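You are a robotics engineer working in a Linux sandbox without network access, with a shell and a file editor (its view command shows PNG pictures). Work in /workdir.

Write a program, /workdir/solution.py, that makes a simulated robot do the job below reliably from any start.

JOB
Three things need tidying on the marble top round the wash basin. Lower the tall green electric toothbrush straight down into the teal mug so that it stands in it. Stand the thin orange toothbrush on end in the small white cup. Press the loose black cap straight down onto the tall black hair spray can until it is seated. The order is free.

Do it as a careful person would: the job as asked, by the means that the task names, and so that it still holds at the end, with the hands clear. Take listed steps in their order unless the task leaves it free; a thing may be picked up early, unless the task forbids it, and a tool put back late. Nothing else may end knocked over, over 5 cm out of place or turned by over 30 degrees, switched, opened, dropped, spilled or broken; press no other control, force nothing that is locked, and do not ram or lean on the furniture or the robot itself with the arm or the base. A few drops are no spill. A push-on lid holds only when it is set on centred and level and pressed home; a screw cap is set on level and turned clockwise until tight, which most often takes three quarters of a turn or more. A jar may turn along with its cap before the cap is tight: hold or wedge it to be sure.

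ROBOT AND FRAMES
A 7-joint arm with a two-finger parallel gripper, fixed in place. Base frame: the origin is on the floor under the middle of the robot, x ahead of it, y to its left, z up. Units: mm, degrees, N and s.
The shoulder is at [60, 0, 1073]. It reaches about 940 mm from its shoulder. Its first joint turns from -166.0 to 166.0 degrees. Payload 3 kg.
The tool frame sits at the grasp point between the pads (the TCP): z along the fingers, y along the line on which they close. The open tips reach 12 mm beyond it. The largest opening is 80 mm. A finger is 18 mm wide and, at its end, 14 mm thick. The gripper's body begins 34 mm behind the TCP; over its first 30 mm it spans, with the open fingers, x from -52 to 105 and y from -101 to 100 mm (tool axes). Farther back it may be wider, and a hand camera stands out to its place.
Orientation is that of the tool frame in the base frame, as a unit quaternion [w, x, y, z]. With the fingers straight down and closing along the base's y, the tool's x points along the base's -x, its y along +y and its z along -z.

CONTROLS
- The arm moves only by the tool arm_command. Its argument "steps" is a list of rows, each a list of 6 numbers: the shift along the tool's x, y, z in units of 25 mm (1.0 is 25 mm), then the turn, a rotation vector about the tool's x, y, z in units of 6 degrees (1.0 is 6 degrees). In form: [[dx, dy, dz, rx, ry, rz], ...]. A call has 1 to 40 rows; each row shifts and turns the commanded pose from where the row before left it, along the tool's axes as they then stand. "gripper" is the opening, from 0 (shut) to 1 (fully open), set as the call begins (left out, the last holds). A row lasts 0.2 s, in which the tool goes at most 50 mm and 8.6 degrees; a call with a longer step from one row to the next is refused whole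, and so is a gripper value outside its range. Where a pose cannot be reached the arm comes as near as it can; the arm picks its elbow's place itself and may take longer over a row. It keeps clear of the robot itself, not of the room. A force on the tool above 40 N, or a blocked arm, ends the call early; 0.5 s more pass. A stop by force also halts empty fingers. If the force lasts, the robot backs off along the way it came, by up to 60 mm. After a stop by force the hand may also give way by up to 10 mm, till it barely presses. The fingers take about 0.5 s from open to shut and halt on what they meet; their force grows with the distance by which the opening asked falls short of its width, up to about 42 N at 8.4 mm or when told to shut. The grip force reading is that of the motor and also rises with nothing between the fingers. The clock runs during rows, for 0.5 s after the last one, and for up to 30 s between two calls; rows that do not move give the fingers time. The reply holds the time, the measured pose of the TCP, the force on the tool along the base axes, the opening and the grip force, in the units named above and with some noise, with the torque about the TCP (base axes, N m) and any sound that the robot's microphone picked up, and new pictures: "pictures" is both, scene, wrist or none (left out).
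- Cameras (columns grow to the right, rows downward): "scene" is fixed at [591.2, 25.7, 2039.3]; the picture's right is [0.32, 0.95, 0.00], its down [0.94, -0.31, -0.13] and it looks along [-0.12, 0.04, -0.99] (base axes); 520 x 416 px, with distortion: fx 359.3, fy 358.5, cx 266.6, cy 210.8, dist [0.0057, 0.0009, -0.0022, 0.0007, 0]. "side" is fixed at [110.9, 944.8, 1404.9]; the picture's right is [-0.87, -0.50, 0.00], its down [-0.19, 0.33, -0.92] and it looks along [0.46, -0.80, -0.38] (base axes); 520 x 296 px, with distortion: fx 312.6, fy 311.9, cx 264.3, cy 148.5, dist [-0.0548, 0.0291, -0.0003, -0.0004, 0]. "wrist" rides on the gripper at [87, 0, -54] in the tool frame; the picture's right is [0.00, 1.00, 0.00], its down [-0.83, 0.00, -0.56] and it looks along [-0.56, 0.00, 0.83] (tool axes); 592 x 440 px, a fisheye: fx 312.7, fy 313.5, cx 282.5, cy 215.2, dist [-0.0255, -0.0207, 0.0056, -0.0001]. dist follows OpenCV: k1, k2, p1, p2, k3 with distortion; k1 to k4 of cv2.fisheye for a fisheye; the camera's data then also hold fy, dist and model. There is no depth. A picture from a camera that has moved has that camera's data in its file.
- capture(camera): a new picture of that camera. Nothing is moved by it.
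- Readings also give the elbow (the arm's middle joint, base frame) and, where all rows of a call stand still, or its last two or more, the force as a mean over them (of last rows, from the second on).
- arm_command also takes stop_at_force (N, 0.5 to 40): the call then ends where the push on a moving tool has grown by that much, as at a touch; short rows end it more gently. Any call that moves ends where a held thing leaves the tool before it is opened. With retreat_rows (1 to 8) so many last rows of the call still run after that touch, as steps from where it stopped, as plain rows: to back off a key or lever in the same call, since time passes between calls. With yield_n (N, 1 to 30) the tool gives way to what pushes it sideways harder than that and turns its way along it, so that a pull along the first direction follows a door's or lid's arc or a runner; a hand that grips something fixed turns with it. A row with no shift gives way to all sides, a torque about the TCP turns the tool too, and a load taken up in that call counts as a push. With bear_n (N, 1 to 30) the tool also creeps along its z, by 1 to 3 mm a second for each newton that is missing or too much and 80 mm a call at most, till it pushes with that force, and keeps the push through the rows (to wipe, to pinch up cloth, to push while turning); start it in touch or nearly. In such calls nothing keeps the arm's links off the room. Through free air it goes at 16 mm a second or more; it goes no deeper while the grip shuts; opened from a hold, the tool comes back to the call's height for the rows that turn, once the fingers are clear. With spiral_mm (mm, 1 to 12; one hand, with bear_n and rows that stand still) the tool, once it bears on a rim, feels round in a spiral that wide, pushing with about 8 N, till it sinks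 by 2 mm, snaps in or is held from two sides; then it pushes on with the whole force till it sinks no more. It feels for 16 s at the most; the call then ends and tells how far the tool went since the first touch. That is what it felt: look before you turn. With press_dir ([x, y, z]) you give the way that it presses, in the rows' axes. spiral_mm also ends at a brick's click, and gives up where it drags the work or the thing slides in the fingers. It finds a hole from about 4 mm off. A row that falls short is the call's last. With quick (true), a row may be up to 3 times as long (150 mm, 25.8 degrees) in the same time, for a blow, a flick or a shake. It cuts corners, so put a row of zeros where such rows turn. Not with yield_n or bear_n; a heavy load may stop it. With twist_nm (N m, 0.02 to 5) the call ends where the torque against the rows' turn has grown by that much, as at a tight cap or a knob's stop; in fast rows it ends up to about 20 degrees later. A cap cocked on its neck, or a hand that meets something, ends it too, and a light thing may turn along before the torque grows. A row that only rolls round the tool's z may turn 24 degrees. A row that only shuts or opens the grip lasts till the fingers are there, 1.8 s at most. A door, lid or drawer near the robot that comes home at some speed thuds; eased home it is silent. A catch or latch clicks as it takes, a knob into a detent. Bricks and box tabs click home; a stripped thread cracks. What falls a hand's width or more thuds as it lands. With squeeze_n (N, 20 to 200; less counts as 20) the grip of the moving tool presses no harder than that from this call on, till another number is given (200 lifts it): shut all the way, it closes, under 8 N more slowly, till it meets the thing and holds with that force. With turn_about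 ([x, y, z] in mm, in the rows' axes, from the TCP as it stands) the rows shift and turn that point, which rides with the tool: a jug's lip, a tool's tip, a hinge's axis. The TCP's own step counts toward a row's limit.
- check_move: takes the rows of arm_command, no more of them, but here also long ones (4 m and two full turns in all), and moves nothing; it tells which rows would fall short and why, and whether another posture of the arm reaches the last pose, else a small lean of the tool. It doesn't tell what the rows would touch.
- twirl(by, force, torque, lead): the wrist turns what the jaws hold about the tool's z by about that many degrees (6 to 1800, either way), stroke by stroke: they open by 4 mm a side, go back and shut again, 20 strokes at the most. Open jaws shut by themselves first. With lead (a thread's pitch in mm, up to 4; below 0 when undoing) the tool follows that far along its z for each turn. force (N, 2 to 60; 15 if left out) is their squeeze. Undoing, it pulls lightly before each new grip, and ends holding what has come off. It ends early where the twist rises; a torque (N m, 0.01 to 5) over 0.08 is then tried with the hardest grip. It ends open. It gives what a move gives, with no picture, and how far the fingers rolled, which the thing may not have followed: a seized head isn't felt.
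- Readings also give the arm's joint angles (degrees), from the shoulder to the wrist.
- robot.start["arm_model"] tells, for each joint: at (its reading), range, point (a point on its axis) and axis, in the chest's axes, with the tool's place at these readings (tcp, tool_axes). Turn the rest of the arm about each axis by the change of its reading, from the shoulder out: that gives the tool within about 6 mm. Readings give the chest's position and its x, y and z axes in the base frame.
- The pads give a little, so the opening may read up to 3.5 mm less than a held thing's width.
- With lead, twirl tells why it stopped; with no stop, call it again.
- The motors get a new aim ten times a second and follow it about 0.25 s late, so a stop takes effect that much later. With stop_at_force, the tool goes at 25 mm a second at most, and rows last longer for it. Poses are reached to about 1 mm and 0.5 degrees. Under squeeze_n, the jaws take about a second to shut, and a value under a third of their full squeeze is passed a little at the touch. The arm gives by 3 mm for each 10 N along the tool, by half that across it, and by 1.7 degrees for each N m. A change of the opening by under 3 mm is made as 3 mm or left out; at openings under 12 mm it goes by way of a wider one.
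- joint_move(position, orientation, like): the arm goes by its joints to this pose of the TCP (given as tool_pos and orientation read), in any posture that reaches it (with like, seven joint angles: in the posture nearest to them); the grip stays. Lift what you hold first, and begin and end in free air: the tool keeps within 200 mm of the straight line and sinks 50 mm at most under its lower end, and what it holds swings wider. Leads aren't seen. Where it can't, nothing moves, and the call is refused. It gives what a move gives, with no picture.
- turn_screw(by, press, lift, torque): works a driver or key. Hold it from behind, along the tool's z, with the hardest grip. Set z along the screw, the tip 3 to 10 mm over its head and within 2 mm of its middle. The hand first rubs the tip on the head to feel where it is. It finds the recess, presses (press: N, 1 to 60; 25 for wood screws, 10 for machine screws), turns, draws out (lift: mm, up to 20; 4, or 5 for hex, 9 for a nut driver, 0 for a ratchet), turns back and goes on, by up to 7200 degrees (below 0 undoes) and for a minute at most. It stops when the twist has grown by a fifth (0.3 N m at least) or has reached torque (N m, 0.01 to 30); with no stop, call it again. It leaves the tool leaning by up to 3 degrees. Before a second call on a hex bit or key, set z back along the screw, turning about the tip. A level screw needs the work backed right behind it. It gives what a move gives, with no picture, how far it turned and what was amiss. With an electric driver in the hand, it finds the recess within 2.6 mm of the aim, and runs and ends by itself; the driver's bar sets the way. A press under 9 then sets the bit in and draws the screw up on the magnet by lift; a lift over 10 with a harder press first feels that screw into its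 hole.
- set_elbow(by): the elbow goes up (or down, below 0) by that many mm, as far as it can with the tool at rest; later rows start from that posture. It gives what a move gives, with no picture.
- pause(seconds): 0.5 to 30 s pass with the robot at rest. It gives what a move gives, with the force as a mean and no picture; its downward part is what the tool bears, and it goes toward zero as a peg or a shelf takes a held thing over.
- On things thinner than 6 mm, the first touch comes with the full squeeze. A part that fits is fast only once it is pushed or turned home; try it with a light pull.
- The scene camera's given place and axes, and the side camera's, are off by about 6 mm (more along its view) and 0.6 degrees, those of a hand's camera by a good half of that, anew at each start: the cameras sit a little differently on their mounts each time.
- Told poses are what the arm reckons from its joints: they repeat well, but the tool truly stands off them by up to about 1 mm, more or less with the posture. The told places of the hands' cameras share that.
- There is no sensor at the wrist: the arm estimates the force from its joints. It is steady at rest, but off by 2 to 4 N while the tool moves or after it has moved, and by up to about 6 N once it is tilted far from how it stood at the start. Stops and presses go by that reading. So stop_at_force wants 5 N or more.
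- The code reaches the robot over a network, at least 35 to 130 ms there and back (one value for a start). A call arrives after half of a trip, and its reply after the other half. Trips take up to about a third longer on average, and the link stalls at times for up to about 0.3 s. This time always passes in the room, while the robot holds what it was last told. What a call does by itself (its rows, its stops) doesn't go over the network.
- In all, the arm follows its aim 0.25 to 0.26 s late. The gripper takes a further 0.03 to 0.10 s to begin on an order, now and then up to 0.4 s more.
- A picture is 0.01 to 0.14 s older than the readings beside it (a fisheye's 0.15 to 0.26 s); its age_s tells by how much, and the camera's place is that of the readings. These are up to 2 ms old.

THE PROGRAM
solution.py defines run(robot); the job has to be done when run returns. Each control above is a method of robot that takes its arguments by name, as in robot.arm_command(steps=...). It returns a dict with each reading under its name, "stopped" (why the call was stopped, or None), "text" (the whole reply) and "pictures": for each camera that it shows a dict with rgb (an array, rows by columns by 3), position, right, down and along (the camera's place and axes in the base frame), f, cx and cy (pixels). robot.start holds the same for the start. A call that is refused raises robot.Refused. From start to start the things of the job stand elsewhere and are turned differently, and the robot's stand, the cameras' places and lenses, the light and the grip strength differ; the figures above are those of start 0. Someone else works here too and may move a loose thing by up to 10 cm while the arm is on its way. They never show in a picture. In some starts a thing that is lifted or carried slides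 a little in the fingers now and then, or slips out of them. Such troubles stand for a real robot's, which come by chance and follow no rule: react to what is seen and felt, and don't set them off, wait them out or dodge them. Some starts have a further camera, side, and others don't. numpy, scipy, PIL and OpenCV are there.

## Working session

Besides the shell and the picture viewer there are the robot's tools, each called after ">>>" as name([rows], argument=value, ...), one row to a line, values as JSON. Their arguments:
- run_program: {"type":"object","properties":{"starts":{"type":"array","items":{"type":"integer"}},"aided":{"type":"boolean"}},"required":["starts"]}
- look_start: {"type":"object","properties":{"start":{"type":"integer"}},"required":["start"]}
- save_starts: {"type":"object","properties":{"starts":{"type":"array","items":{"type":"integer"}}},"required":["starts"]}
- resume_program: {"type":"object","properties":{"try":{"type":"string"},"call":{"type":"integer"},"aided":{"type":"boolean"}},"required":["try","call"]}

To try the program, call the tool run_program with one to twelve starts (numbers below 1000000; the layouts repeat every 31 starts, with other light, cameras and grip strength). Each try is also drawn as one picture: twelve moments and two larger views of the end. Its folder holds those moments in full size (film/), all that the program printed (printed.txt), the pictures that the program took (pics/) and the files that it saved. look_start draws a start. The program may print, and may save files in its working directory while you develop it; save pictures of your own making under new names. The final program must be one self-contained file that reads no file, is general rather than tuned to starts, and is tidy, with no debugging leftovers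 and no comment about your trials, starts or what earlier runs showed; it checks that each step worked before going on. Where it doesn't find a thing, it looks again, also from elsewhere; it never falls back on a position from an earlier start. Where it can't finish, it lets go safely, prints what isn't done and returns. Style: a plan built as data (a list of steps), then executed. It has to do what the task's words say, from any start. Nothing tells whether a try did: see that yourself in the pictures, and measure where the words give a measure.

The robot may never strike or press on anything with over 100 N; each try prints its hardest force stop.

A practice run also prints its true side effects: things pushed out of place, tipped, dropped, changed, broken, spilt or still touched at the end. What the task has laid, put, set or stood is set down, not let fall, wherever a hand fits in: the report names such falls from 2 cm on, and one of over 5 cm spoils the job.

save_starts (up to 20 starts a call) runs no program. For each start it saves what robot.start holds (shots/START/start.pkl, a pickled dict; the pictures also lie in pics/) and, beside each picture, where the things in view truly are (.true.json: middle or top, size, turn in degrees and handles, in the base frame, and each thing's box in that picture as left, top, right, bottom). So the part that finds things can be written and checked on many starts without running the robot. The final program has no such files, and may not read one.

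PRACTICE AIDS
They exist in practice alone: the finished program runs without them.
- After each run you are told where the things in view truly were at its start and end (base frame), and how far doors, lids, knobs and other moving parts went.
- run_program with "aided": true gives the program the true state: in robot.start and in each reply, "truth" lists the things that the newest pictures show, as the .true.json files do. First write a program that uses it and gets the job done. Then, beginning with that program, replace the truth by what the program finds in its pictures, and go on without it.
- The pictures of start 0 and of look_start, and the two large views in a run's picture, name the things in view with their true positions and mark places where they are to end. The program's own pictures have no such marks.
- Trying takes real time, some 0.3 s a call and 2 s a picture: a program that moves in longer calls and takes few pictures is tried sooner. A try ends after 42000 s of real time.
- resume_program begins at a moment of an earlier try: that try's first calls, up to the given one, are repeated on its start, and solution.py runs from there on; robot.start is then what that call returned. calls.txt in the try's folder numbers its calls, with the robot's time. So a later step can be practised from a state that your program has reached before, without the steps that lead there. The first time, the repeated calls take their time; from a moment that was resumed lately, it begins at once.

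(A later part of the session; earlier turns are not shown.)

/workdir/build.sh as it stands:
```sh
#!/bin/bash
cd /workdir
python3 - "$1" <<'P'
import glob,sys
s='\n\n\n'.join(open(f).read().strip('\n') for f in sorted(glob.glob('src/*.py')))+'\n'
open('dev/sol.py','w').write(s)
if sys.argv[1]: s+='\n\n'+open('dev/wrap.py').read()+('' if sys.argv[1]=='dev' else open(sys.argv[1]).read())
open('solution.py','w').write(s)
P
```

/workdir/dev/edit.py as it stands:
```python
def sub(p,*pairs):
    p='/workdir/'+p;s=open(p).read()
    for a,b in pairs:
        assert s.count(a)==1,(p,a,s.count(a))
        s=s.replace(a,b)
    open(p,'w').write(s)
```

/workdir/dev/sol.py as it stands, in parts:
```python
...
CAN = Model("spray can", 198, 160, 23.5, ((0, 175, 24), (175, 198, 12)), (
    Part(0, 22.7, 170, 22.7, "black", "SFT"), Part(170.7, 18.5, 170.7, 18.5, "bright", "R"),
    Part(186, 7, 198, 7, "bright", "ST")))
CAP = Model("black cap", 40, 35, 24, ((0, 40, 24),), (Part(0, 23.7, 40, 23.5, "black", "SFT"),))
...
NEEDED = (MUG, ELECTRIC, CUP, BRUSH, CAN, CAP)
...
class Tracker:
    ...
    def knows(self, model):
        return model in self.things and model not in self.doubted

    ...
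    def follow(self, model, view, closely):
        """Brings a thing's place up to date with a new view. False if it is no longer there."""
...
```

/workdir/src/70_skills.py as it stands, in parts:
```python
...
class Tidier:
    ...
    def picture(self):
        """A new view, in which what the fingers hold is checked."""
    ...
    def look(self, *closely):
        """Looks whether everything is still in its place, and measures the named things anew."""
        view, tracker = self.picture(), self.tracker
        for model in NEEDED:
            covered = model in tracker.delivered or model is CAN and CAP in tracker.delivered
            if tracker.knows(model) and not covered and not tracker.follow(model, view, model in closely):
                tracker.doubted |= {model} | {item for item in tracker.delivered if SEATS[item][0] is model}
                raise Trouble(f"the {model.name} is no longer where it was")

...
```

```bash
cd /workdir && cat src/50_planner.py src/60_arm.py dev/wrap.py
```

```text
# ---------------------------------------------------------------- choosing grasps and routes

# How a thing may be held: stations along its axis and slants (angle of the fingers to its axis, whether the
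# camera is on the side of its top), each with a penalty; finger openings; the widths that a good grip reads;
# how far it can slide down in the fingers without falling out; and where a fingertip may press on it as it lies.
Holds = namedtuple("Holds", "stations slants openings widths sag presses")
HOLDS = {
    ELECTRIC: Holds({122: 0, 75: 4, 45: 5},
                    {(80, True): 0, (90, True): 0.5, (105, True): 2, (120, True): 2.5, (135, True): 3,
                     (45, False): 3, (55, False): 2.5, (75, False): 2.5, (90, False): 3, (108, False): 3},
                    (64, 48, 38), (20, 32), 65, (65, 40, 15, 130)),
    BRUSH: Holds({108: 0, 95: 0.2, 120: 0.4, 82: 1, 55: 5, 30: 6},
                 {(70, True): 0, (80, True): 0, (90, True): 0.3, (105, True): 1, (120, True): 2, (135, True): 3,
                  (50, False): 2.5, (70, False): 2, (90, False): 2, (108, False): 2.5},
                 (32, 21), (5, 17), 40, (80, 55, 105, 30, 10, 130, 170)),
    CAP: Holds({25: 0, 15: 4},
               {(22, False): 0, (12, False): 0.3, (28, False): 0.4, (0, False): 0.6, (40, False): 2, (60, False): 3,
                (80, False): 4, (15, True): 2.5, (40, True): 2.5, (65, True): 3, (90, True): 3,
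                (118, False): 4, (135, False): 5, (160, False): 5, (150, True): 4, (180, True): 5},
               (78, 64), (34, 50), 15, (20,)),
}
STANDOFF, LIFT, RETREAT = 90.0, 70.0, 70.0

# A pose of the hand at its work, the posture that reaches it, the fingers' opening there and what it costs.
Option = namedtuple("Option", "pose q opening cost")


def stacked(poses):
    return np.array([pose.pos for pose in poses]), np.array([pose.rot for pose in poses])


def sweeps_of(poses, rise, back):
    """For each pose, the shifts that lead straight up from it and back along the fingers."""
    return np.array([[rise * UP, -back * pose.rot[:, 2]] for pose in poses])


def setting(hold, goal, like):
    """The pose that puts a held thing at the goal, with the hand turned as nearly as can be like the given axes."""
    rot = turn_between(like @ hold.axis, goal.axis) @ like
    return Pose(goal.foot - rot @ hold.foot, rot)


def tightness(clearance):
    return np.where(clearance < 0, np.inf, 3 * np.exp(-np.maximum(clearance, 0) / 7))


def spread(points, apart, count):
    """The first so many of some points that lie well apart from each other."""
    chosen = []
    for point in points:
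        if len(chosen) < count and all(np.linalg.norm(point - other) > apart for other in chosen):
            chosen.append(point)
    return chosen


class Planner:
    def __init__(self, chain, vanity, things):
        self.chain, self.vanity, self.things = chain, vanity, things

    def space(self, without=()):
        return Space(self.vanity, self.chain.shoulder, [t for m, t in self.things.items() if m not in without])

    def posture_cost(self, q, space):
        _, _, points, axes = self.chain.forward(q)
        links = space.room(link_balls(points, axes), own=True)
        folded = ramp(q[:, 5], 125, 155) + ramp(points[:, 3, 2], 1200, 1050)
        return 3 * np.sum(self.chain.strain(q) ** 10, 1) + 3 * folded + tightness(links / 2)

    def reach(self, poses, sweeps, space, near):
        """For each pose the best posture that also follows its sweep (shifts from the pose), and its cost."""
        pos, rot = stacked(poses)
        seeds = np.vstack([near, self.chain.seeds(pos.mean(0))])
        pos, rot, sweeps = (np.repeat(a, len(seeds), 0) for a in (pos, rot, sweeps))
        q, good = self.chain.solve(pos, rot, np.tile(seeds, (len(poses), 1)), 36, 26)
        cost = np.where(good, self.posture_cost(q, space) + np.abs(q - near).max(1) / 250, np.inf)
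        for shifts in sweeps.transpose(1, 0, 2):
            moved, good = self.chain.solve(pos + shifts, rot, q, 5, 0)
            good &= np.abs(moved - q).max(1) < 45
            cost += np.where(good, self.posture_cost(moved, space) / 3, np.inf)
        best = cost.reshape(len(poses), -1).argmin(1) + len(seeds) * np.arange(len(poses))
        return q[best], cost[best]

    @staticmethod
    def hand_cost(poses, opening, shifts, space):
        """How tight the room is for the hand in each pose and on the ways that lead from it."""
        pos, rot = stacked(poses)
        spheres = carried(hand_balls(opening), pos, rot)
        gap = np.where(space.headroom(spheres) < 0, -1.0, space.clearance(spheres))
        for shift, share in itertools.product(shifts.transpose(1, 0, 2), (0.15, 0.35, 0.6, 0.8, 1.0)):
            free = np.flatnonzero(gap >= 0)
            if len(free):
                moved = carried(hand_balls(opening), pos[free] + share * shift[free], rot[free])
                gap[free] = np.minimum(gap[free], space.clearance(moved))
        return tightness(gap)

    def options(self, poses, sweeps, openings, space, near, penalty=0.0):
        """The poses that hand and arm can take and sweep from, the cheapest first."""
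        costs = np.array([self.hand_cost(poses, w, sweeps, space) + 0.4 * k for k, w in enumerate(openings)])
        cost = costs.min(0) + penalty
        away = np.array([pose.rot[:2, 2] @ unit((pose.pos - self.chain.shoulder)[:2]) for pose in poses])
        chosen = [k for k in np.argsort(cost - away)[:14] if np.isfinite(cost[k])]
        if not chosen:
            return []
        q, strain = self.reach([poses[k] for k in chosen], sweeps[chosen], space, near)
        found = [Option(poses[k], q[i], openings[costs[:, k].argmin()], cost[k] + strain[i]) for i, k in enumerate(chosen)]
        return sorted((option for option in found if np.isfinite(option.cost)), key=lambda option: option.cost)

    def off_the_ground(self, poses, opening):
        """Grasps raised until the fingertips are free; the cost is endless where they then miss the thing's middle."""
        pos, rot = stacked(poses)
        fingers = carried(finger_balls(opening), pos, rot)
        rises = np.maximum(1.5 - np.min(self.vanity.height(fingers[..., :3]) - fingers[..., 3], 1), 0)
        depths = np.abs(rot[:, 2]) @ [9, 0, 12] - rises
        return [pose.shifted(rise * UP) for pose, rise in zip(poses, rises)], tightness(5 * (depths - 1))

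    @staticmethod
    def grasps(thing):
        """For each hold, the least penalised first: its penalty and the poses round the thing that take it."""
        holds, frame = HOLDS[thing.model], turn_between(UP, thing.axis)
        if thing.is_lying:
            rolls = bearing(-UP @ frame) + np.array([0, -9, 9]) * (1 if thing.model is BRUSH else 2)
        else:
            rolls = np.arange(0, 360, 12.0)
        for penalty, station, slant in sorted((a + b, s, slant) for s, a in holds.stations.items()
                                              for slant, b in holds.slants.items()):
            poses = [Pose(thing.at(station), frame @ hand_turn(roll, *slant)) for roll in rolls]
            if np.all(thing_distance(BODY_BALLS[:, :3], thing.seen_from(poses[0])) > BODY_BALLS[:, 3]):
                yield penalty, poses

    def places(self, hold, goal, hover, near):
        """Options for bringing a held thing down to the goal from so high above it."""
        level = turn_between(hold.axis, goal.axis)
        poses = [setting(hold, goal, turn(goal.axis * roll) @ level) for roll in np.arange(0, 360, 10.0)]
        space = self.space(without=[hold.model] + ([CAN] if goal.foot[2] > COUNTER + 100 else []))
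        return self.options(poses, sweeps_of(poses, hover, RETREAT), HOLDS[hold.model].openings, space, near)

    def transfer(self, thing, goal, hover, near, limit=18.0):
        """The cheapest pick from which the thing can be brought to the goal, with the cost of both, or None."""
        best, space, openings = None, self.space(without=[thing.model]), HOLDS[thing.model].openings
        for penalty, poses in self.grasps(thing):
            if penalty + 1.5 > limit:
                break
            poses, shallow = self.off_the_ground(poses, openings[0])
            picks = self.options(poses, sweeps_of(poses, LIFT, STANDOFF), openings, space, near, penalty + shallow)
            if picks and picks[0].cost + 0.5 < limit:
                places = self.places(thing.seen_from(picks[0].pose), goal, hover, picks[0].q)
                for pick, place in itertools.product(picks[:5], places[:5]):
                    cost = pick.cost + place.cost + np.abs(pick.q - place.q).max() / 200
                    if cost < limit:
                        limit, best = cost, pick._replace(cost=cost)
        return best

    def rests(self, thing):
        """Places on the open marble for setting a thing down, upright ones first."""
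        model, space, spots = thing.model, self.space(without=[thing.model]), self.vanity.spots(15)
        spots = spots[self.vanity.marble_margin(self.vanity.local(spots)) > 35]
        room = space.clearance(np.pad(spots + 120 * UP, ((0, 0), (0, 1)))[:, None])
        spots = spread(spots[np.argsort(np.linalg.norm(spots - thing.foot, axis=1) / 15 - np.minimum(room, 130))], 70, 4)
        for axis in (UP, *heading(self.vanity.yaw + np.arange(0, 360, 45.0)), -UP):
            height = model.height / 2 if axis[2] else model.rest_height
            for spot in spots if axis[2] == 0 or model is CAP or model is ELECTRIC and axis[2] > 0 else ():
                rest = Thing(model, spot + (height + 3) * UP - axis * model.height / 2, axis)
                ends = self.vanity.local(rest.at(np.array([0.2, 0.8]) * model.height))
                if space.clearance(thing_balls(rest)[None])[0] > 8 and self.vanity.edge_margin(ends).min() > 15:
                    yield rest

    def restage(self, thing, goal, hover, near):
        """A pick and a place on the marble from where the thing is better to take, or None."""
        for rest in self.rests(thing):
            pick = self.transfer(thing, rest, LIFT, near)
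            if pick and (thing.foot[2] < COUNTER if rest.tilt > 135 else self.transfer(rest, goal, hover, near, 12)):
                return pick, rest
        return None

    def slides(self, thing):
        """Shifts that are open to a thing where it lies and give the hand room, the likeliest first."""
        space, model, middle = self.space(without=[thing.model]), thing.model, thing.at(thing.model.height / 2)
        shifts = box(*[np.arange(-286, 287, 13.0)] * 2, [0])
        if thing.is_lying and model is not BRUSH:
            # Anything round rolls from under the fingers, except along its length.
            shifts = np.outer(np.arange(-286, 287, 13.0), thing.axis)
        shifts[:, 2] += self.vanity.height(middle) - self.vanity.height(middle + shifts)
        line = thing.at(np.linspace(0.15, 0.8, 5) * model.height)
        shifts = shifts[self.vanity.edge_margin(self.vanity.local(line + shifts[:, None])).min(1) > 10]
        body = thing_balls(thing)[None]
        least, lowest = min(space.clearance(body)[0] - 0.5, 4), min(space.headroom(body)[0], 0) - 6
        for share in np.linspace(0.1, 1, 10):
            moved = body + np.pad(share * shifts, ((0, 0), (0, 1)))[:, None]
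            level = np.abs(self.vanity.height(middle + share * shifts) - self.vanity.height(middle)) < 4
            shifts = shifts[level & (space.clearance(moved) > least) & (space.headroom(moved) > lowest)]
        cost, opening = np.full(len(shifts), np.inf), HOLDS[model].openings[0]
        grasps = [(penalty, pose) for penalty, poses in self.grasps(thing) for pose in poses[::3]]
        for penalty, pose in grasps[:16] if len(shifts) else ():
            moved, shallow = self.off_the_ground([pose.shifted(shift) for shift in shifts], opening)
            tight = self.hand_cost(moved, opening, sweeps_of(moved, LIFT, STANDOFF), space)
            cost = np.minimum(cost, penalty + shallow + tight)
        order = np.argsort(cost + np.linalg.norm(shifts, axis=1) / 200)
        return spread(shifts[order[np.isfinite(cost[order])]], 30, 12)

    def press(self, points, shift, space, near):
        """The best option, or None, for setting the shut fingertips on one of some points and sliding them so far."""
        ways = box((0, 12, 24, 36, 50), np.arange(0, 360, 20), np.arange(0, 360, 30))
        ways = ways[(ways[:, 0] > 0) | (ways[:, 2] == 0)]
        rots = [hand_turn(azimuth, tilt, False) @ turn(spin * UP) for tilt, azimuth, spin in ways]
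        slopes = np.array([rot[2] for rot in rots]).round(3)
        corners, penalty = -np.sign(slopes) * [9, 14, 12], np.abs(slopes) @ [1, 4, 0]
        sweeps = np.array([[STANDOFF * UP, shift, shift + STANDOFF * UP]] * len(rots))
        for point in points:
            poses = [Pose(point - rot @ corner, rot) for rot, corner in zip(rots, corners)]
            for option in self.options(poses, sweeps, (0,), space, near, penalty):
                return option
        return None

    def drag(self, thing, goal, hover, near, limit):
        """A fingertip's press on a thing and the shift after which it can be taken well, or None."""
        best, space, model = None, self.space(without=[thing.model]), thing.model
        if not thing.is_lying and (model is not CAP or thing.tilt > 90):
            return None
        rise = model.rest_height if thing.is_lying else model.height / 2
        points = thing.at(np.array(HOLDS[model].presses)) + rise * UP
        for shift in self.slides(thing):
            fare = 2 + np.linalg.norm(shift) / 200
            press = fare + 1.5 < limit and self.press(points, shift, space, near)
            after = press and self.transfer(thing.shifted(shift), goal, hover, near, limit - fare - press.cost / 2)
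            if after:
                limit, best = fare + press.cost / 2 + after.cost, (press, shift)
        return best

    def vantages(self, hover, q, hold):
        """Poses that have a straight free way to the hover, the nearest first."""
        space, spheres = self.space(), np.vstack([hand_balls(30), thing_balls(hold)])
        back, side = -unit(hover.rot[:, 2] * [1, 1, 0]), hover.rot[:, 1]
        shifts = box((25, 50, 75, 100, 130, 160), (0, 45, -45, 75, -75, 105, -105), (5, 45)) @ [back, side, UP]
        for shift in sorted(shifts, key=np.linalg.norm):
            pos = hover.pos + np.linspace(0.15, 1, 6)[:, None] * shift
            if space.room(carried(spheres, pos, np.tile(hover.rot, (6, 1, 1)))).min() > 5:
                moved, good = self.chain.solve(pos, hover.rot[None], np.tile(q, (6, 1)), 12, 0)
                if good.all() and np.isfinite(self.posture_cost(moved, space)).all():
                    yield hover.shifted(shift)

    def route(self, start, end, hand, load=None):
        """Postures that lead from start to end through free air, for a hand given as spheres and what it holds."""
        space, hub = self.space(), self.vanity.world([-110, 0, 360])

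        def clearances(q):
            pos, rot, points, axes = self.chain.forward(q)
            gaps = [space.room(carried(hand, pos, rot)), space.room(link_balls(points, axes), own=True)]
            if load:
                spheres = carried(thing_balls(load), pos, rot)
                gaps += [space.room(spheres - [0, 0, sag, 0]) for sag in (0, HOLDS[load.model].sag)]
            return np.array(gaps).T

        def raised(q, ease):
            pose = self.chain.pose(q)
            pos = np.array([pose.pos + rise * UP + share * (hub - pose.pos) for rise, share in shifts])
            return self.chain.solve(pos, pose.rot[None], np.tile(q, (len(pos), 1)), 12 + ease, ease)[0]

        def passable(a, b, margin):
            q = a + np.linspace(0, 1, int(np.abs(b - a).max() / 2) + 2)[:, None] * (b - a)
            leeway = [gaps - 2 + 0.7 * np.abs(q - at).max(1, keepdims=True) for at, gaps in zip(nodes, at_ends)]
            return np.all(clearances(q) > np.minimum(np.min(leeway, 0), margin))

        shifts = [(60, 0), (130, 0), (240, 0), (0, 0.3), (70, 0.4), (140, 0.4), (30, 0.8), (100, 1)]
        nodes = np.vstack([raised(q, ease) for q in (start, end, (start + end) / 2) for ease in (0, 12)])
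        nodes = np.vstack([start, end, nodes[np.abs(nodes[:, 2]) < max(abs(start[2]), abs(end[2]), 90) + 15]])
        at_ends, dice = clearances(nodes[:2]), np.random.default_rng(0)
        for margin in (25, 12, 12, 8):
            steps = np.abs(nodes[:, None] - nodes)
            lengths, sound = steps.max(-1) + steps.sum(-1) / 5 + 10, set()
            for _ in range(120):
                distance, before = dijkstra(lengths, indices=1, return_predecessors=True)
                if not np.isfinite(distance[0]):
                    break
                path = [0]
                while path[-1] != 1:
                    path.append(before[path[-1]])
                for a, b in zip(path, path[1:]):
                    if (a, b) not in sound and not passable(nodes[a], nodes[b], margin):
                        lengths[a, b] = lengths[b, a] = np.inf
                        break
                    sound.add((a, b))
                else:
                    return nodes[path[1:]]
            others = np.clip(nodes + dice.normal(0, 15, nodes.shape), self.chain.low + 5, self.chain.high - 5)
            nodes = np.vstack([nodes, others[np.argsort(-clearances(others).min(1))[:8]]])
        raise Trouble("no free way for the arm")
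# ---------------------------------------------------------------- driving the arm

STILL = [0.0] * 6


class Arm:
    """The robot's controls in terms of poses. Rows count from the commanded pose, which is kept as the aim."""

    def __init__(self, robot):
        self.robot, self.chain, self.eye, self.snapped = robot, Chain(robot.start), Eye(), False
        self.note(robot.start)

    def note(self, reply, aim=None):
        w, x, y, z = reply["orientation"]
        self.pose = Pose(np.array(reply["tool_pos"], float), Rotation.from_quat([x, y, z, w]).as_matrix())
        self.q, self.opening = np.array(reply["joint angles"], float), float(reply["grip_width"])
        self.force, self.stopped = np.array(reply["ft_force"], float), reply.get("stopped")
        self.snapped = self.snapped or "snap" in str(reply.get("heard"))
        self.aim = self.pose if aim is None or self.stopped else aim
        return reply

    def rows(self, target, step):
        distance, angle = self.aim.gap(target)
        count = int(min(max(distance / step, angle / 5) + 1, 36))
        poses = [self.aim.towards(target, k / count) for k in range(count + 1)]
        return [[*map(float, (b.pos - a.pos) @ a.rot / 25), *map(float, turn_vector(a.rot.T @ b.rot) / 6)]
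                for a, b in zip(poses, poses[1:])]

    def glide(self, target, step=15.0, pressing=False, **options):
        """Straight to the target. True if it got there, False if a touch or anything else ended the move."""
        self.note(self.robot.arm_command(steps=self.rows(target, step) + [STILL], **options), target)
        if not pressing and self.pose.gap(target)[0] > 3:
            self.aim = self.pose
            return False
        return not self.stopped

    def swing(self, path, stride=45.0):
        """Along a path of postures, in joint moves short enough to keep to it."""
        for end in path:
            start = self.q
            count = int(np.abs(end - start).max() / stride) + 1
            for k in range(1, count + 1):
                q = start + (end - start) * k / count
                pose = self.chain.pose(q)
                x, y, z, w = map(float, Rotation.from_matrix(pose.rot).as_quat())
                try:
                    reply = self.robot.joint_move(position=pose.pos.tolist(), orientation=[w, x, y, z], like=q.tolist())
                except self.robot.Refused as refusal:
                    if stride < 10:
                        raise Trouble(f"a joint move was refused ({refusal})") from refusal
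                    self.swing([q], stride / 3)
                    continue
                self.note(reply)
                if self.stopped:
                    raise Trouble(f"the arm was stopped on its way ({self.stopped})")

    def grip(self, opening, **options):
        self.note(self.robot.arm_command(steps=[STILL] * 5, gripper=min(opening / 80, 1.0), **options), self.aim)

    def look(self):
        reply = self.note(self.robot.arm_command(steps=[STILL] * 2, pictures="wrist"), self.aim)
        return View(self.eye, reply["pictures"]["wrist"], self.pose, self.opening)
import pickle as _pickle, time as _time
class _Spy:
    def __init__(s, robot):
        s._r, s.start, s.Refused, s.log = robot, robot.start, robot.Refused, []
        s._note('start', {}, robot.start); s.n = 0
    def _note(s, name, kw, o):
        s.log.append((name, kw, o))
    def __getattr__(s, name):
        def call(**kw):
            s.n += 1
            try: o = getattr(s._r, name)(**kw)
            except s.Refused as e:
                print('   #%d REFUSED %s %s' % (s.n, name, e)); raise
            s._note(name, dict(kw, n=s.n), o)
            if o.get('stopped') or o.get('heard'): _say('#%d %s stop=%s heard=%s F=%s at %s w=%s' % (s.n, name, str(o.get('stopped'))[:110], o.get('heard'), o.get('ft_force'), o.get('tool_pos'), o.get('grip_width')))
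            return o
        return call
_TRACE = []
def _say(t): _TRACE.append(t)
_print = print
def print(*a): _print('[#%d]' % SPY.n, *a); _say(' '.join(map(str, a)))
_TN = {ELECTRIC: 'electric toothbrush', BRUSH: 'toothbrush', MUG: 'tooth mug', CUP: 'rinsing cup', CAN: 'hair spray can', CAP: 'hair spray can cap'}
def _err(t):
    if t is None: return 'None'
    c = t.at(t.model.height / 2); s = '%s c=%s tilt=%.0f b=%.0f' % (t.model.name.split()[-1], np.round(c, 1), t.tilt, bearing(t.axis))
    for n, k, o in SPY.log[::-1]:
        if o.get('pictures'):
            for x in o.get('truth') or []:
                if x['name'] == _TN.get(t.model):
                    p = np.array(x.get('centre', x.get('top')), float); d = c - p
                    if 'centre' not in x: d[2] = 0
                    s += ' ERR=%s truetilt=%s' % (np.round(d, 1), x.get('tilt'))
            break
    return s
def _hook(cls, name, after):
    f = getattr(cls, name)
    def g(self, *a, **k):
        r = f(self, *a, **k); after(self, r, *a); return r
    setattr(cls, name, g)
_hook(Tracker, 'best_place', lambda s, r, m, v, *a: _say('#%d  search %s score %.2f %s' % (SPY.n, 'near' if a else 'all', r[1], _err(r[0]))))
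_hook(Tracker, 'follow', lambda s, r, m, v, c: (c or not r) and _say('#%d follow %s %s %s' % (SPY.n, r, _err(s.things.get(m)), np.round(s.sight(m, [v]).judge(s.things[m]), 2) if m in s.things else m.name)))
_hook(Tidier, 'picture', lambda s, v: s.hold and _say('#%d held s=%.1f slant=%.1f w=%.1f lost=%.2f/%d %s' % (SPY.n, -s.hold.thing.foot @ s.hold.thing.axis, angle_between(-s.hold.thing.axis, UP), s.arm.opening, s.hold.lost_share(v), s.hold.pixels.sum(), _err(v.load))))
_hook(Tracker, 'in_seat', lambda s, r, m, v: r[0] and _say('#%d seated %s %.2f %s' % (SPY.n, m.name, r[1], _err(r[0]))))
_hook(Planner, 'transfer', lambda s, r, t, *a: len(a) == 3 and t is s.things.get(t.model) and a[1] != LIFT and _say('#%d transfer %s %s' % (SPY.n, t.model.name, r and 'cost %.1f w%d' % (r.cost, r.opening))))
_hook(Planner, 'drag', lambda s, r, t, *a: _say('#%d drag %s' % (SPY.n, r and r[1])))
_hook(Planner, 'restage', lambda s, r, t, *a: _say('#%d restage %s' % (SPY.n, r and (s.vanity.local(r[1].foot).round(), r[1].axis.round(1)))))
_f = View.__init__
def _vi(s, *a):
    _f(s, *a); s.n = SPY.n
View.__init__ = _vi
_STATE = []
_hook(Tidier, 'picture', lambda s, r: _STATE.append((SPY.n, {m.name: (t.foot, t.axis) for m, t in s.tracker.things.items()}, s.hold and (s.hold.model.name, s.hold.thing.foot, s.hold.thing.axis), s.arm.eye.mount_error.copy(), s.arm.eye.white.copy(), (*s.tracker.vanity.origin[:2], s.tracker.vanity.yaw))))
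_run = globals().get('run')
def run(robot):
    spy = _Spy(robot); t = _time.process_time(); globals()['SPY'] = spy
    try: _run(spy)
    finally:
        _print('cpu %.0f s' % (_time.process_time() - t))
        for n, k, o in spy.log:
            for p in (o.get('pictures') or {}).values():
                p['rgb'] = cv2.imencode('.png', np.asarray(p['rgb'])[:, :, ::-1])[1].tobytes()
        _pickle.dump(spy.log, open('log.pkl', 'wb')); _pickle.dump(_STATE, open('state.pkl', 'wb')); open('trace.txt', 'w').write('\n'.join(_TRACE) + '\n')
```

```bash
cd /workdir && ls runs | tail -30; cat runs/020_start26/printed.txt | head -40; cat runs/020_start26/trace.txt | cut -c1-200 | head -90; cat dev/mkdrop.sh dev/drop.tpl; cat dev/tr.py dev/show.py
```

```text
013_start6
013_start7
013_start8
013_start9
014_start11
014_start12
014_start13
014_start14
014_start15
014_start16
014_start17
014_start8
015_start11
016_start11
017_start15
017_start18
017_start19
017_start20
017_start21
017_start22
017_start23
017_start8
018_start23
019_start23
020_start0
020_start24
020_start25
020_start26
020_start28
020_start29
[#34] FORCED DROP at [  87. -329.  121.]
[#38] press the cap onto the spray can: the black cap slipped out of the fingers
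[#57] press the cap onto the spray can: the orange toothbrush is no longer where it was
[#77] press the cap onto the spray can: the orange toothbrush is no longer where it was
[#97] press the cap onto the spray can: the orange toothbrush is no longer where it was
[#99] NOT done: press the cap onto the spray can
cpu 28 s
#17  search all score 0.91 mug c=[678.3 487.8 927.5] tilt=0 b=0 ERR=[-1.7 -1.2  0. ] truetilt=None ERR=[-1.7 -1.2 -0.5] truetilt=0
#17  search all score 0.83 toothbrush c=[468.6 457.9 989. ] tilt=0 b=0 ERR=[-1.4 -1.1  0. ] truetilt=0
#17  search all score 0.77 cup c=[578.7 493.1 915. ] tilt=0 b=0 ERR=[-1.3 -0.9  0. ] truetilt=None ERR=[-1.3 -0.9  0. ] truetilt=0
#17  search all score 0.85 toothbrush c=[576.4 393.2 885. ] tilt=90 b=180 ERR=[-3.6 -0.8 -4. ] truetilt=0
#17  search all score 0.58 can c=[ 658. -159.  979.] tilt=0 b=0 ERR=[-2. -1.  0.] truetilt=0
#17  search all score 0.93 cap c=[ 577.7 -236.7  900. ] tilt=0 b=0
#17  search all score 0.56 dispenser c=[749.7 -99.7 974. ] tilt=0 b=0
#17  search all score 0.50 gel c=[ 625.2 -342.4  978.5] tilt=0 b=0
#17  search all score 0.74 shampoo c=[ 726.8 -309.6  963. ] tilt=0 b=0
#17  search all score 0.70 water c=[ 762.7 -172.3  924. ] tilt=0 b=0
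#17  search all score 0.92 mug c=[678.8 488.2 927.5] tilt=0 b=0 ERR=[-1.2 -0.8  0. ] truetilt=None ERR=[-1.2 -0.8 -0.5] truetilt=0
#17  search all score 0.83 toothbrush c=[468.6 457.9 989. ] tilt=0 b=0 ERR=[-1.4 -1.1  0. ] truetilt=0
#17  search all score 0.77 cup c=[578.7 493.1 915. ] tilt=0 b=0 ERR=[-1.3 -0.9  0. ] truetilt=None ERR=[-1.3 -0.9  0. ] truetilt=0
#17  search all score 0.85 toothbrush c=[576.4 393.2 885. ] tilt=90 b=180 ERR=[-3.6 -0.8 -4. ] truetilt=0
#17  search all score 0.58 can c=[ 658. -159.  979.] tilt=0 b=0 ERR=[-2. -1.  0.] truetilt=0
#17  search all score 0.93 cap c=[ 577.7 -236.7  900. ] tilt=0 b=0
#17  search all score 0.56 dispenser c=[749.7 -99.7 974. ] tilt=0 b=0
#17  search all score 0.50 gel c=[ 625.2 -342.4  978.5] tilt=0 b=0
#17  search all score 0.74 shampoo c=[ 726.8 -309.6  963. ] tilt=0 b=0
#17  search all score 0.70 water c=[ 762.7 -172.3  924. ] tilt=0 b=0
#17 transfer black cap cost 0.9 w78
#22 follow True cap c=[ 578.5 -236.5  900. ] tilt=0 b=0 ERR=[-1.5 -0.5  0. ] truetilt=0 [1. 1.]
#24 follow True cap c=[ 578.5 -236.5  900. ] tilt=0 b=0 ERR=[-1.5 -0.5  0. ] truetilt=0 [0.92 1.  ]
#26 follow True cap c=[ 578.5 -236.5  900. ] tilt=0 b=0 ERR=[-1.5 -0.5  0. ] truetilt=0 [1. 1.]
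#30 held s=25.0 slant=21.9 w=42.4 lost=0.01/18033 cap c=[ 577.9 -236.4  969.7] tilt=0 b=-102 ERR=[-1.1 -0.4 -0.3] truetilt=0
FORCED DROP at [  87. -329.  121.]
press the cap onto the spray can: the black cap slipped out of the fingers
#51  search all score 0.84 cap c=[ 582.4 -173.5  904. ] tilt=90 b=28 ERR=[-1.6 -0.5  1. ] truetilt=90
#51 transfer black cap cost 13.5 w78
#56 follow False toothbrush c=[576.4 393.2 885. ] tilt=90 b=180 ERR=[-3.6 -0.8 -4. ] truetilt=0 [0. 1.]
press the cap onto the spray can: the orange toothbrush is no longer where it was
#70  search all score 0.95 toothbrush c=[576.6 393.  885. ] tilt=90 b=180 ERR=[-3.4 -1.  -4. ] truetilt=0
#70 transfer black cap cost 13.2 w78
#76 follow False toothbrush c=[576.6 393.  885. ] tilt=90 b=180 ERR=[-3.4 -1.  -4. ] truetilt=0 [0. 1.]
press the cap onto the spray can: the orange toothbrush is no longer where it was
#90  search all score 0.95 toothbrush c=[576.2 393.5 885. ] tilt=90 b=180 ERR=[-3.8 -0.5 -4. ] truetilt=0
#90 transfer black cap cost 13.2 w78
#96 follow False toothbrush c=[576.2 393.5 885. ] tilt=90 b=180 ERR=[-3.8 -0.5 -4. ] truetilt=0 [0. 1.]
press the cap onto the spray can: the orange toothbrush is no longer where it was
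NOT done: press the cap onto the spray can
#!/bin/bash
cd /workdir; sed "s/= WHAT/= $1/; s/SALT/${2:-0}/" dev/drop.tpl > tmp/drop.py; ./build.sh tmp/drop.py
_WHAT = WHAT
_deliver, _run0 = Tidier.deliver, _run
def _dropper(self, job):
    if job.item is not _WHAT or hasattr(self, 'dropped'): return _deliver(self, job)
    self.dropped = True; arm = self.arm; hold = self.hold.thing
    r = np.random.default_rng(int(abs(self.arm.eye.mount_error).sum() * 1e6) + SALT)
    place = self.planner.places(hold, self.tracker.goal(job.item), job.hover, arm.q)[0]
    if job.item is CAP:
        for _ in range(60):
            now = hold.carried_by(arm.pose); c = now.at(20) + r.uniform(0, 0.5) * (place.pose.pos - now.at(20)) + r.uniform(0, 60) * UP + heading(r.uniform(0, 360)) * r.uniform(0, 40)
            axis = turn(heading(r.uniform(0, 360)) * r.uniform(35, 125)) @ UP
            try:
                opts = self.planner.places(hold, Thing(CAP, c - 20 * axis, axis), 30, arm.q)
                if opts: self.travel(opts[0].pose, opts[0].q); break
            except Trouble: pass
    else:
        end = self.vantage(job, place.pose.shifted(job.hover * UP), place.q)
        q = arm.chain.solve(end.pos[None], end.rot[None], place.q[None], 20, 0)[0][0]
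        path = np.vstack([arm.q, self.planner.route(arm.q, q, hand_balls(arm.opening), hold)])
        u = r.uniform(0, len(path) - 1); k = int(u)
        arm.swing([*path[1:k + 1], path[k] + (u - k) * (path[k + 1] - path[k])])
    print('FORCED DROP at', self.tracker.vanity.local(hold.carried_by(arm.pose).at(job.item.height / 2)).round())
    arm.grip(arm.opening + (25 if job.item is not BRUSH else 14)); arm.glide(arm.aim.backed(15)); arm.grip(0, squeeze_n=job.squeeze)
    self.picture()
    return _deliver(self, job)
Tidier.deliver = _dropper
JOBS = tuple(j for j in JOBS if j.item is _WHAT or _WHAT is BRUSH and j.item is ELECTRIC)
PLAN = [(Tidier.survey,), *((Tidier.perform, j) for j in JOBS), (Tidier.rise,)]
"""tr.py RUNPREFIX : anomalies only"""
import sys,glob,re
for d in sorted(glob.glob(f'/workdir/runs/{sys.argv[1]}*'),key=lambda d:(d.split('_start')[0],int(d.split('start')[1]))):
    print('==',d.split('/')[-1])
    try: L=open(d+'/trace.txt').read().splitlines()
    except OSError: continue
    for l in L:
        m=re.search(r'ERR=\[([^\]]*)\]',l); e=[abs(float(x)) for x in m.group(1).split()] if m else None
        brush='tilt=90' in l or 'w=1' in l
        show=not l.startswith('#') and not l.startswith(('done','seated'))
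        if ' held ' in l and e and max(e)>(6 if brush else 2.5): show=True
        if 'follow False' in l or 'thud' in l or (' seated ' in l and float(re.search(r' (-?\d\.\d\d) ',l).group(1))<.58) or re.search(r'lost=(0.[1-9]|1)',l): show=True
        if 'follow True' in l and e and max(e)>(5 if brush else 2.5): show=True
        if 'stop=' in l and 'as much as was asked' not in l and 'stop=None' not in l: show=True
        if show: print('  ',re.sub(r'\s+',' ',l)[:150])
import sys,pickle; sys.path.insert(0,'/workdir/dev')
from data import *
BYNAME={m.name:m for m in NEEDED+BYSTANDERS}
def load_run(d):
    log=loadlog('/workdir/runs/'+d);S={s[0]:s for s in pickle.load(open(f'/workdir/runs/{d}/state.pkl','rb'))}
    eye=Eye();last=S[max(S)];eye.mount_error,eye.white=last[3],last[4]
    V={v.n:v for v in views_of(log,eye)}
    for n,v in V.items():
        v.things={};v.hold=None
        if n in S:
            v.things={BYNAME[k]:Thing(BYNAME[k],*x) for k,x in S[n][1].items()}
            if S[n][2]: v.hold=Thing(BYNAME[S[n][2][0]],*S[n][2][1:]);v.load=v.hold.carried_by(v.tool)
    return log,V,Vanity(*last[5])
if __name__=='__main__':
    args=[a for a in sys.argv[1:] if a!='-r'];ims=[]
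    for run,spec in zip(args[::2],args[1::2]+[None]):
        log,V,van=load_run(run)
        if not spec: print(list(V));sys.exit()
        ns=[n for a in spec.split(',') for n in V if int(a.split('-')[0])<=n<=int(a.split('-')[-1])];print(run,ns)
        for n in ns[:12]:
            v=V[n];im=draw(v,[] if '-r' in sys.argv else [t for m,t in v.things.items() if m in NEEDED])
            if v.load and '-r' not in sys.argv: draw(v,[v.load],im=im,col=(255,0,255))
            cv2.putText(im,run.split('start')[1]+':'+str(n),(5,25),0,.8,(255,60,60),2);ims.append(im)
    im=grid(ims,min(len(ims),2 if len(ims)==4 else 3 if len(ims)<10 else 4));k=min(1,1500/im.shape[1]);save('/workdir/tmp/a.png',cv2.resize(im,None,fx=k,fy=k,interpolation=cv2.INTER_AREA))
```

```bash
cd /workdir && python dev/show.py 020_start26 56,76
```

```text
020_start26 [56, 76]
```

View /workdir/tmp/a.png

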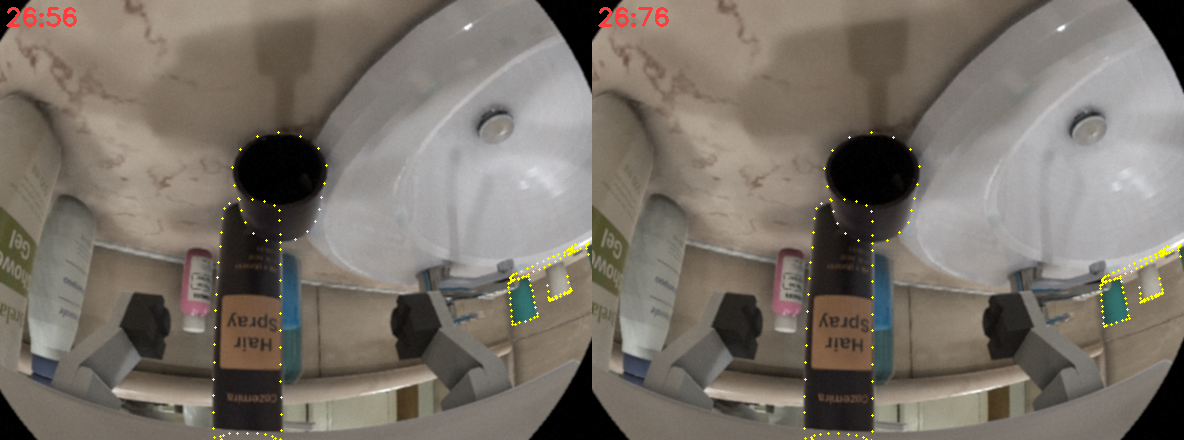

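```bash
cd /workdir && cat dev/edit.py && python - <<'E'
import sys; sys.path.insert(0,'dev')
from edit import sub
sub('src/70_skills.py',
('''        """Looks whether everything is still in its place, and measures the named things anew."""
        view, tracker = self.picture(), self.tracker
        for model in NEEDED:
            covered = model in tracker.delivered or model is CAN and CAP in tracker.delivered
            if tracker.knows(model) and not covered and not tracker.follow(model, view, model in closely):
''','''        """Looks whether everything near the hand is still in its place, and measures the named things anew."""
        view, tracker = self.picture(), self.tracker
        for model in filter(tracker.knows, NEEDED):
            covered = model in tracker.delivered or model is CAN and CAP in tracker.delivered
            near = np.linalg.norm((tracker.things[model].foot - view.tool.pos)[:2]) < 300
            if near and not covered and not tracker.follow(model, view, model in closely):
'''))
E
./build.sh dev; cat tmp/p1.py; export OMP_NUM_THREADS=1 OPENBLAS_NUM_THREADS=1; time python tmp/p1.py 2>&1 | tail -40
```

```text
def sub(p,*pairs):
    p='/workdir/'+p;s=open(p).read()
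    for a,b in pairs:
        assert s.count(a)==1,(p,a,s.count(a))
        s=s.replace(a,b)
    open(p,'w').write(s)
import sys,time; sys.path.insert(0,'/workdir/dev')
from data import *
def desc(pick,th):
    if pick is None: return '-'*22
    h=th.seen_from(pick.pose)
    return f's{-h.foot@h.axis:3.0f} t{angle_between(-h.axis,UP):3.0f}{"A" if h.axis[0]>0 else "B"} w{pick.opening} c{pick.cost:4.1f}'
for s in range(31):
    L=layout(s)
    if L is None: continue
    van,th=L;st=lib.start(s);ch=Chain(st);P=Planner(ch,van,th);q=np.array([0,-30,0,110,0,90,0.]);row=[];t0=time.time()
    for m,tg,h,hov in ((ELECTRIC,MUG,4,165),(BRUSH,CUP,4,115),(CAP,CAN,170,50)):
        if m not in th or tg not in th: row.append('?'*22);continue
        goal=Thing(m,th[tg].at(h),UP);o=P.transfer(th[m],goal,hov,q);row.append(desc(o,th[m]))
        if m is BRUSH and (o is None or o.cost>4):
            d=P.drag(th[m],goal,hov,q,o.cost+1 if o else 21)
            if d: b=replace(th[m],foot=th[m].foot+d[1]);row[-1]+=f' drag {(d[1]@van.rot)[:2].round()} press{d[0].cost:.1f} tilt{angle_between(d[0].pose.rot[:,2],-UP):.0f} -> '+desc(P.transfer(b,goal,hov,q),b)
        th[m]=goal
    print(f'{s:2d}',' | '.join(row),f'{time.time()-t0:.0f}s',flush=True)
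 0 s122 t 80A w64 c 1.8 | s 95 t 80A w32 c 2.6 | s 25 t 22B w78 c 1.0 1s
 1 s122 t 80A w64 c 1.9 | ---------------------- drag [-91. -13.] press0.3 tilt0 -> s108 t 70A w32 c 2.3 | s 25 t 22B w78 c 1.1 12s
 2 s122 t 80A w64 c 2.6 | s 95 t 90A w32 c 3.4 | s 25 t 22B w78 c 1.0 1s
 3 s122 t 80A w64 c 1.9 | ---------------------- drag [-104.    0.] press1.2 tilt24 -> s108 t 70A w32 c 1.6 | s 25 t 22B w78 c 1.0 6s
 4 s122 t 80A w64 c 2.0 | s108 t 70A w32 c 2.0 | s 25 t 22B w78 c 1.0 1s
 5 s122 t 80A w64 c 1.7 | ---------------------- drag [-195.    0.] press1.2 tilt24 -> s108 t 70A w32 c 2.4 | s 25 t 22B w78 c 1.0 6s
 6 s122 t 80A w64 c 2.0 | s 95 t 90A w32 c 3.5 | s 25 t 28B w78 c 4.2 2s
 7 s122 t 80A w64 c 1.9 | ---------------------- drag [-64.   9.] press1.9 tilt50 -> s 95 t105A w32 c 9.5 | s 25 t 22B w78 c 1.5 4s
 8 s122 t 80A w64 c 1.6 | ---------------------- drag [-65.  52.] press1.3 tilt24 -> s108 t 70A w32 c 1.8 | s 25 t  0B w78 c 2.8 6s
 9 s122 t 80A w64 c 2.0 | ---------------------- drag [-26. -39.] press0.9 tilt12 -> s108 t 70A w32 c 2.8 | s 25 t 22B w78 c 1.2 11s
10 s122 t 80A w64 c 2.0 | ---------------------- drag [-65. -26.] press1.2 tilt24 -> s108 t 80A w32 c 1.8 | s 25 t 28B w78 c 2.5 8s
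11 s122 t 80A w64 c 2.0 | ---------------------- drag [ 13. -26.] press0.7 tilt12 -> s108 t 80A w32 c 2.1 | s 25 t 28B w78 c 4.5 13s
12 s122 t 80A w64 c 2.0 | s 95 t105A w32 c 7.1 drag [-182.   26.] press0.3 tilt0 -> s108 t 70A w32 c 1.9 | s 25 t 22B w78 c 1.2 12s
13 s122 t 80A w64 c 1.7 | ---------------------- drag [ 26. -52.] press2.3 tilt36 -> s108 t 80A w32 c 2.1 | s 25 t 22B w78 c 0.9 6s
14 s122 t 80A w64 c 2.0 | ---------------------- drag [ 26. -39.] press1.2 tilt24 -> s108 t 80A w32 c 1.7 | s 25 t 22B w78 c 1.8 7s
15 s122 t 80A w64 c 1.8 | ---------------------- drag [-208.   13.] press0.9 tilt12 -> s108 t 70A w32 c 2.3 | s 25 t 28B w78 c 4.0 15s
16 s122 t 80A w64 c 1.9 | ---------------------- drag [-147.   -0.] press1.2 tilt24 -> s108 t 80A w32 c 2.1 | s 25 t 22B w78 c 1.7 6s
17 s122 t 80A w64 c 1.7 | s108 t 70A w32 c 1.8 | s 25 t 22B w78 c 0.9 1s
18 s122 t 80A w64 c 2.0 | s108 t 70A w32 c 1.9 | s 25 t 12B w78 c 1.9 1s
19 s122 t 80A w64 c 2.0 | ---------------------- drag [-234.   26.] press1.3 tilt24 -> s108 t 80A w32 c 2.1 | s 25 t 28B w78 c 4.7 9s
20 s122 t 80A w64 c 1.9 | ---------------------- drag [-39. -13.] press1.4 tilt24 -> s108 t 70A w32 c 1.7 | s 25 t 28B w78 c 4.6 7s
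21 s122 t 80A w64 c 1.7 | s 95 t105A w32 c 8.0 drag [-65.  13.] press0.6 tilt12 -> s108 t 80A w32 c 2.0 | s 25 t 22B w78 c 0.9 6s
22 s122 t 80A w64 c 2.0 | s108 t105A w32 c 8.3 drag [-52.   0.] press1.2 tilt24 -> s108 t 80A w32 c 1.6 | s 25 t 22B w78 c 1.1 7s
23 s122 t 80A w64 c 1.7 | s120 t 70A w32 c 2.3 | s 25 t 22B w78 c 0.7 1s
24 s122 t 80A w64 c 1.7 | s108 t 80A w32 c 2.2 | s 25 t 22B w78 c 0.8 1s
25 s122 t 80A w64 c 1.7 | ---------------------- drag [-65.  52.] press1.2 tilt24 -> s108 t 70A w32 c 1.7 | s 25 t 22B w78 c 0.8 6s
26 s122 t 80A w64 c 1.9 | ---------------------- drag [-52.  39.] press1.2 tilt24 -> s108 t 70A w32 c 1.8 | s 25 t 22B w78 c 1.1 6s
27 s122 t 80A w64 c 1.7 | s 82 t 90A w32 c 7.9 drag [  9. -46.] press1.7 tilt36 -> s108 t 80A w32 c 2.0 | s 25 t 28B w78 c 4.0 8s
28 s122 t 80A w64 c 3.2 | ---------------------- drag [-78.  26.] press0.9 tilt12 -> s 95 t 80A w32 c 2.3 | s 25 t  0B w78 c 2.4 5s
29 s122 t 80A w64 c 1.8 | ---------------------- drag [-65.  52.] press1.3 tilt24 -> s108 t 70A w32 c 1.8 | s 25 t 22B w78 c 1.1 6s
real	3m0.844s
user	2m55.627s
sys	0m1.569s
```

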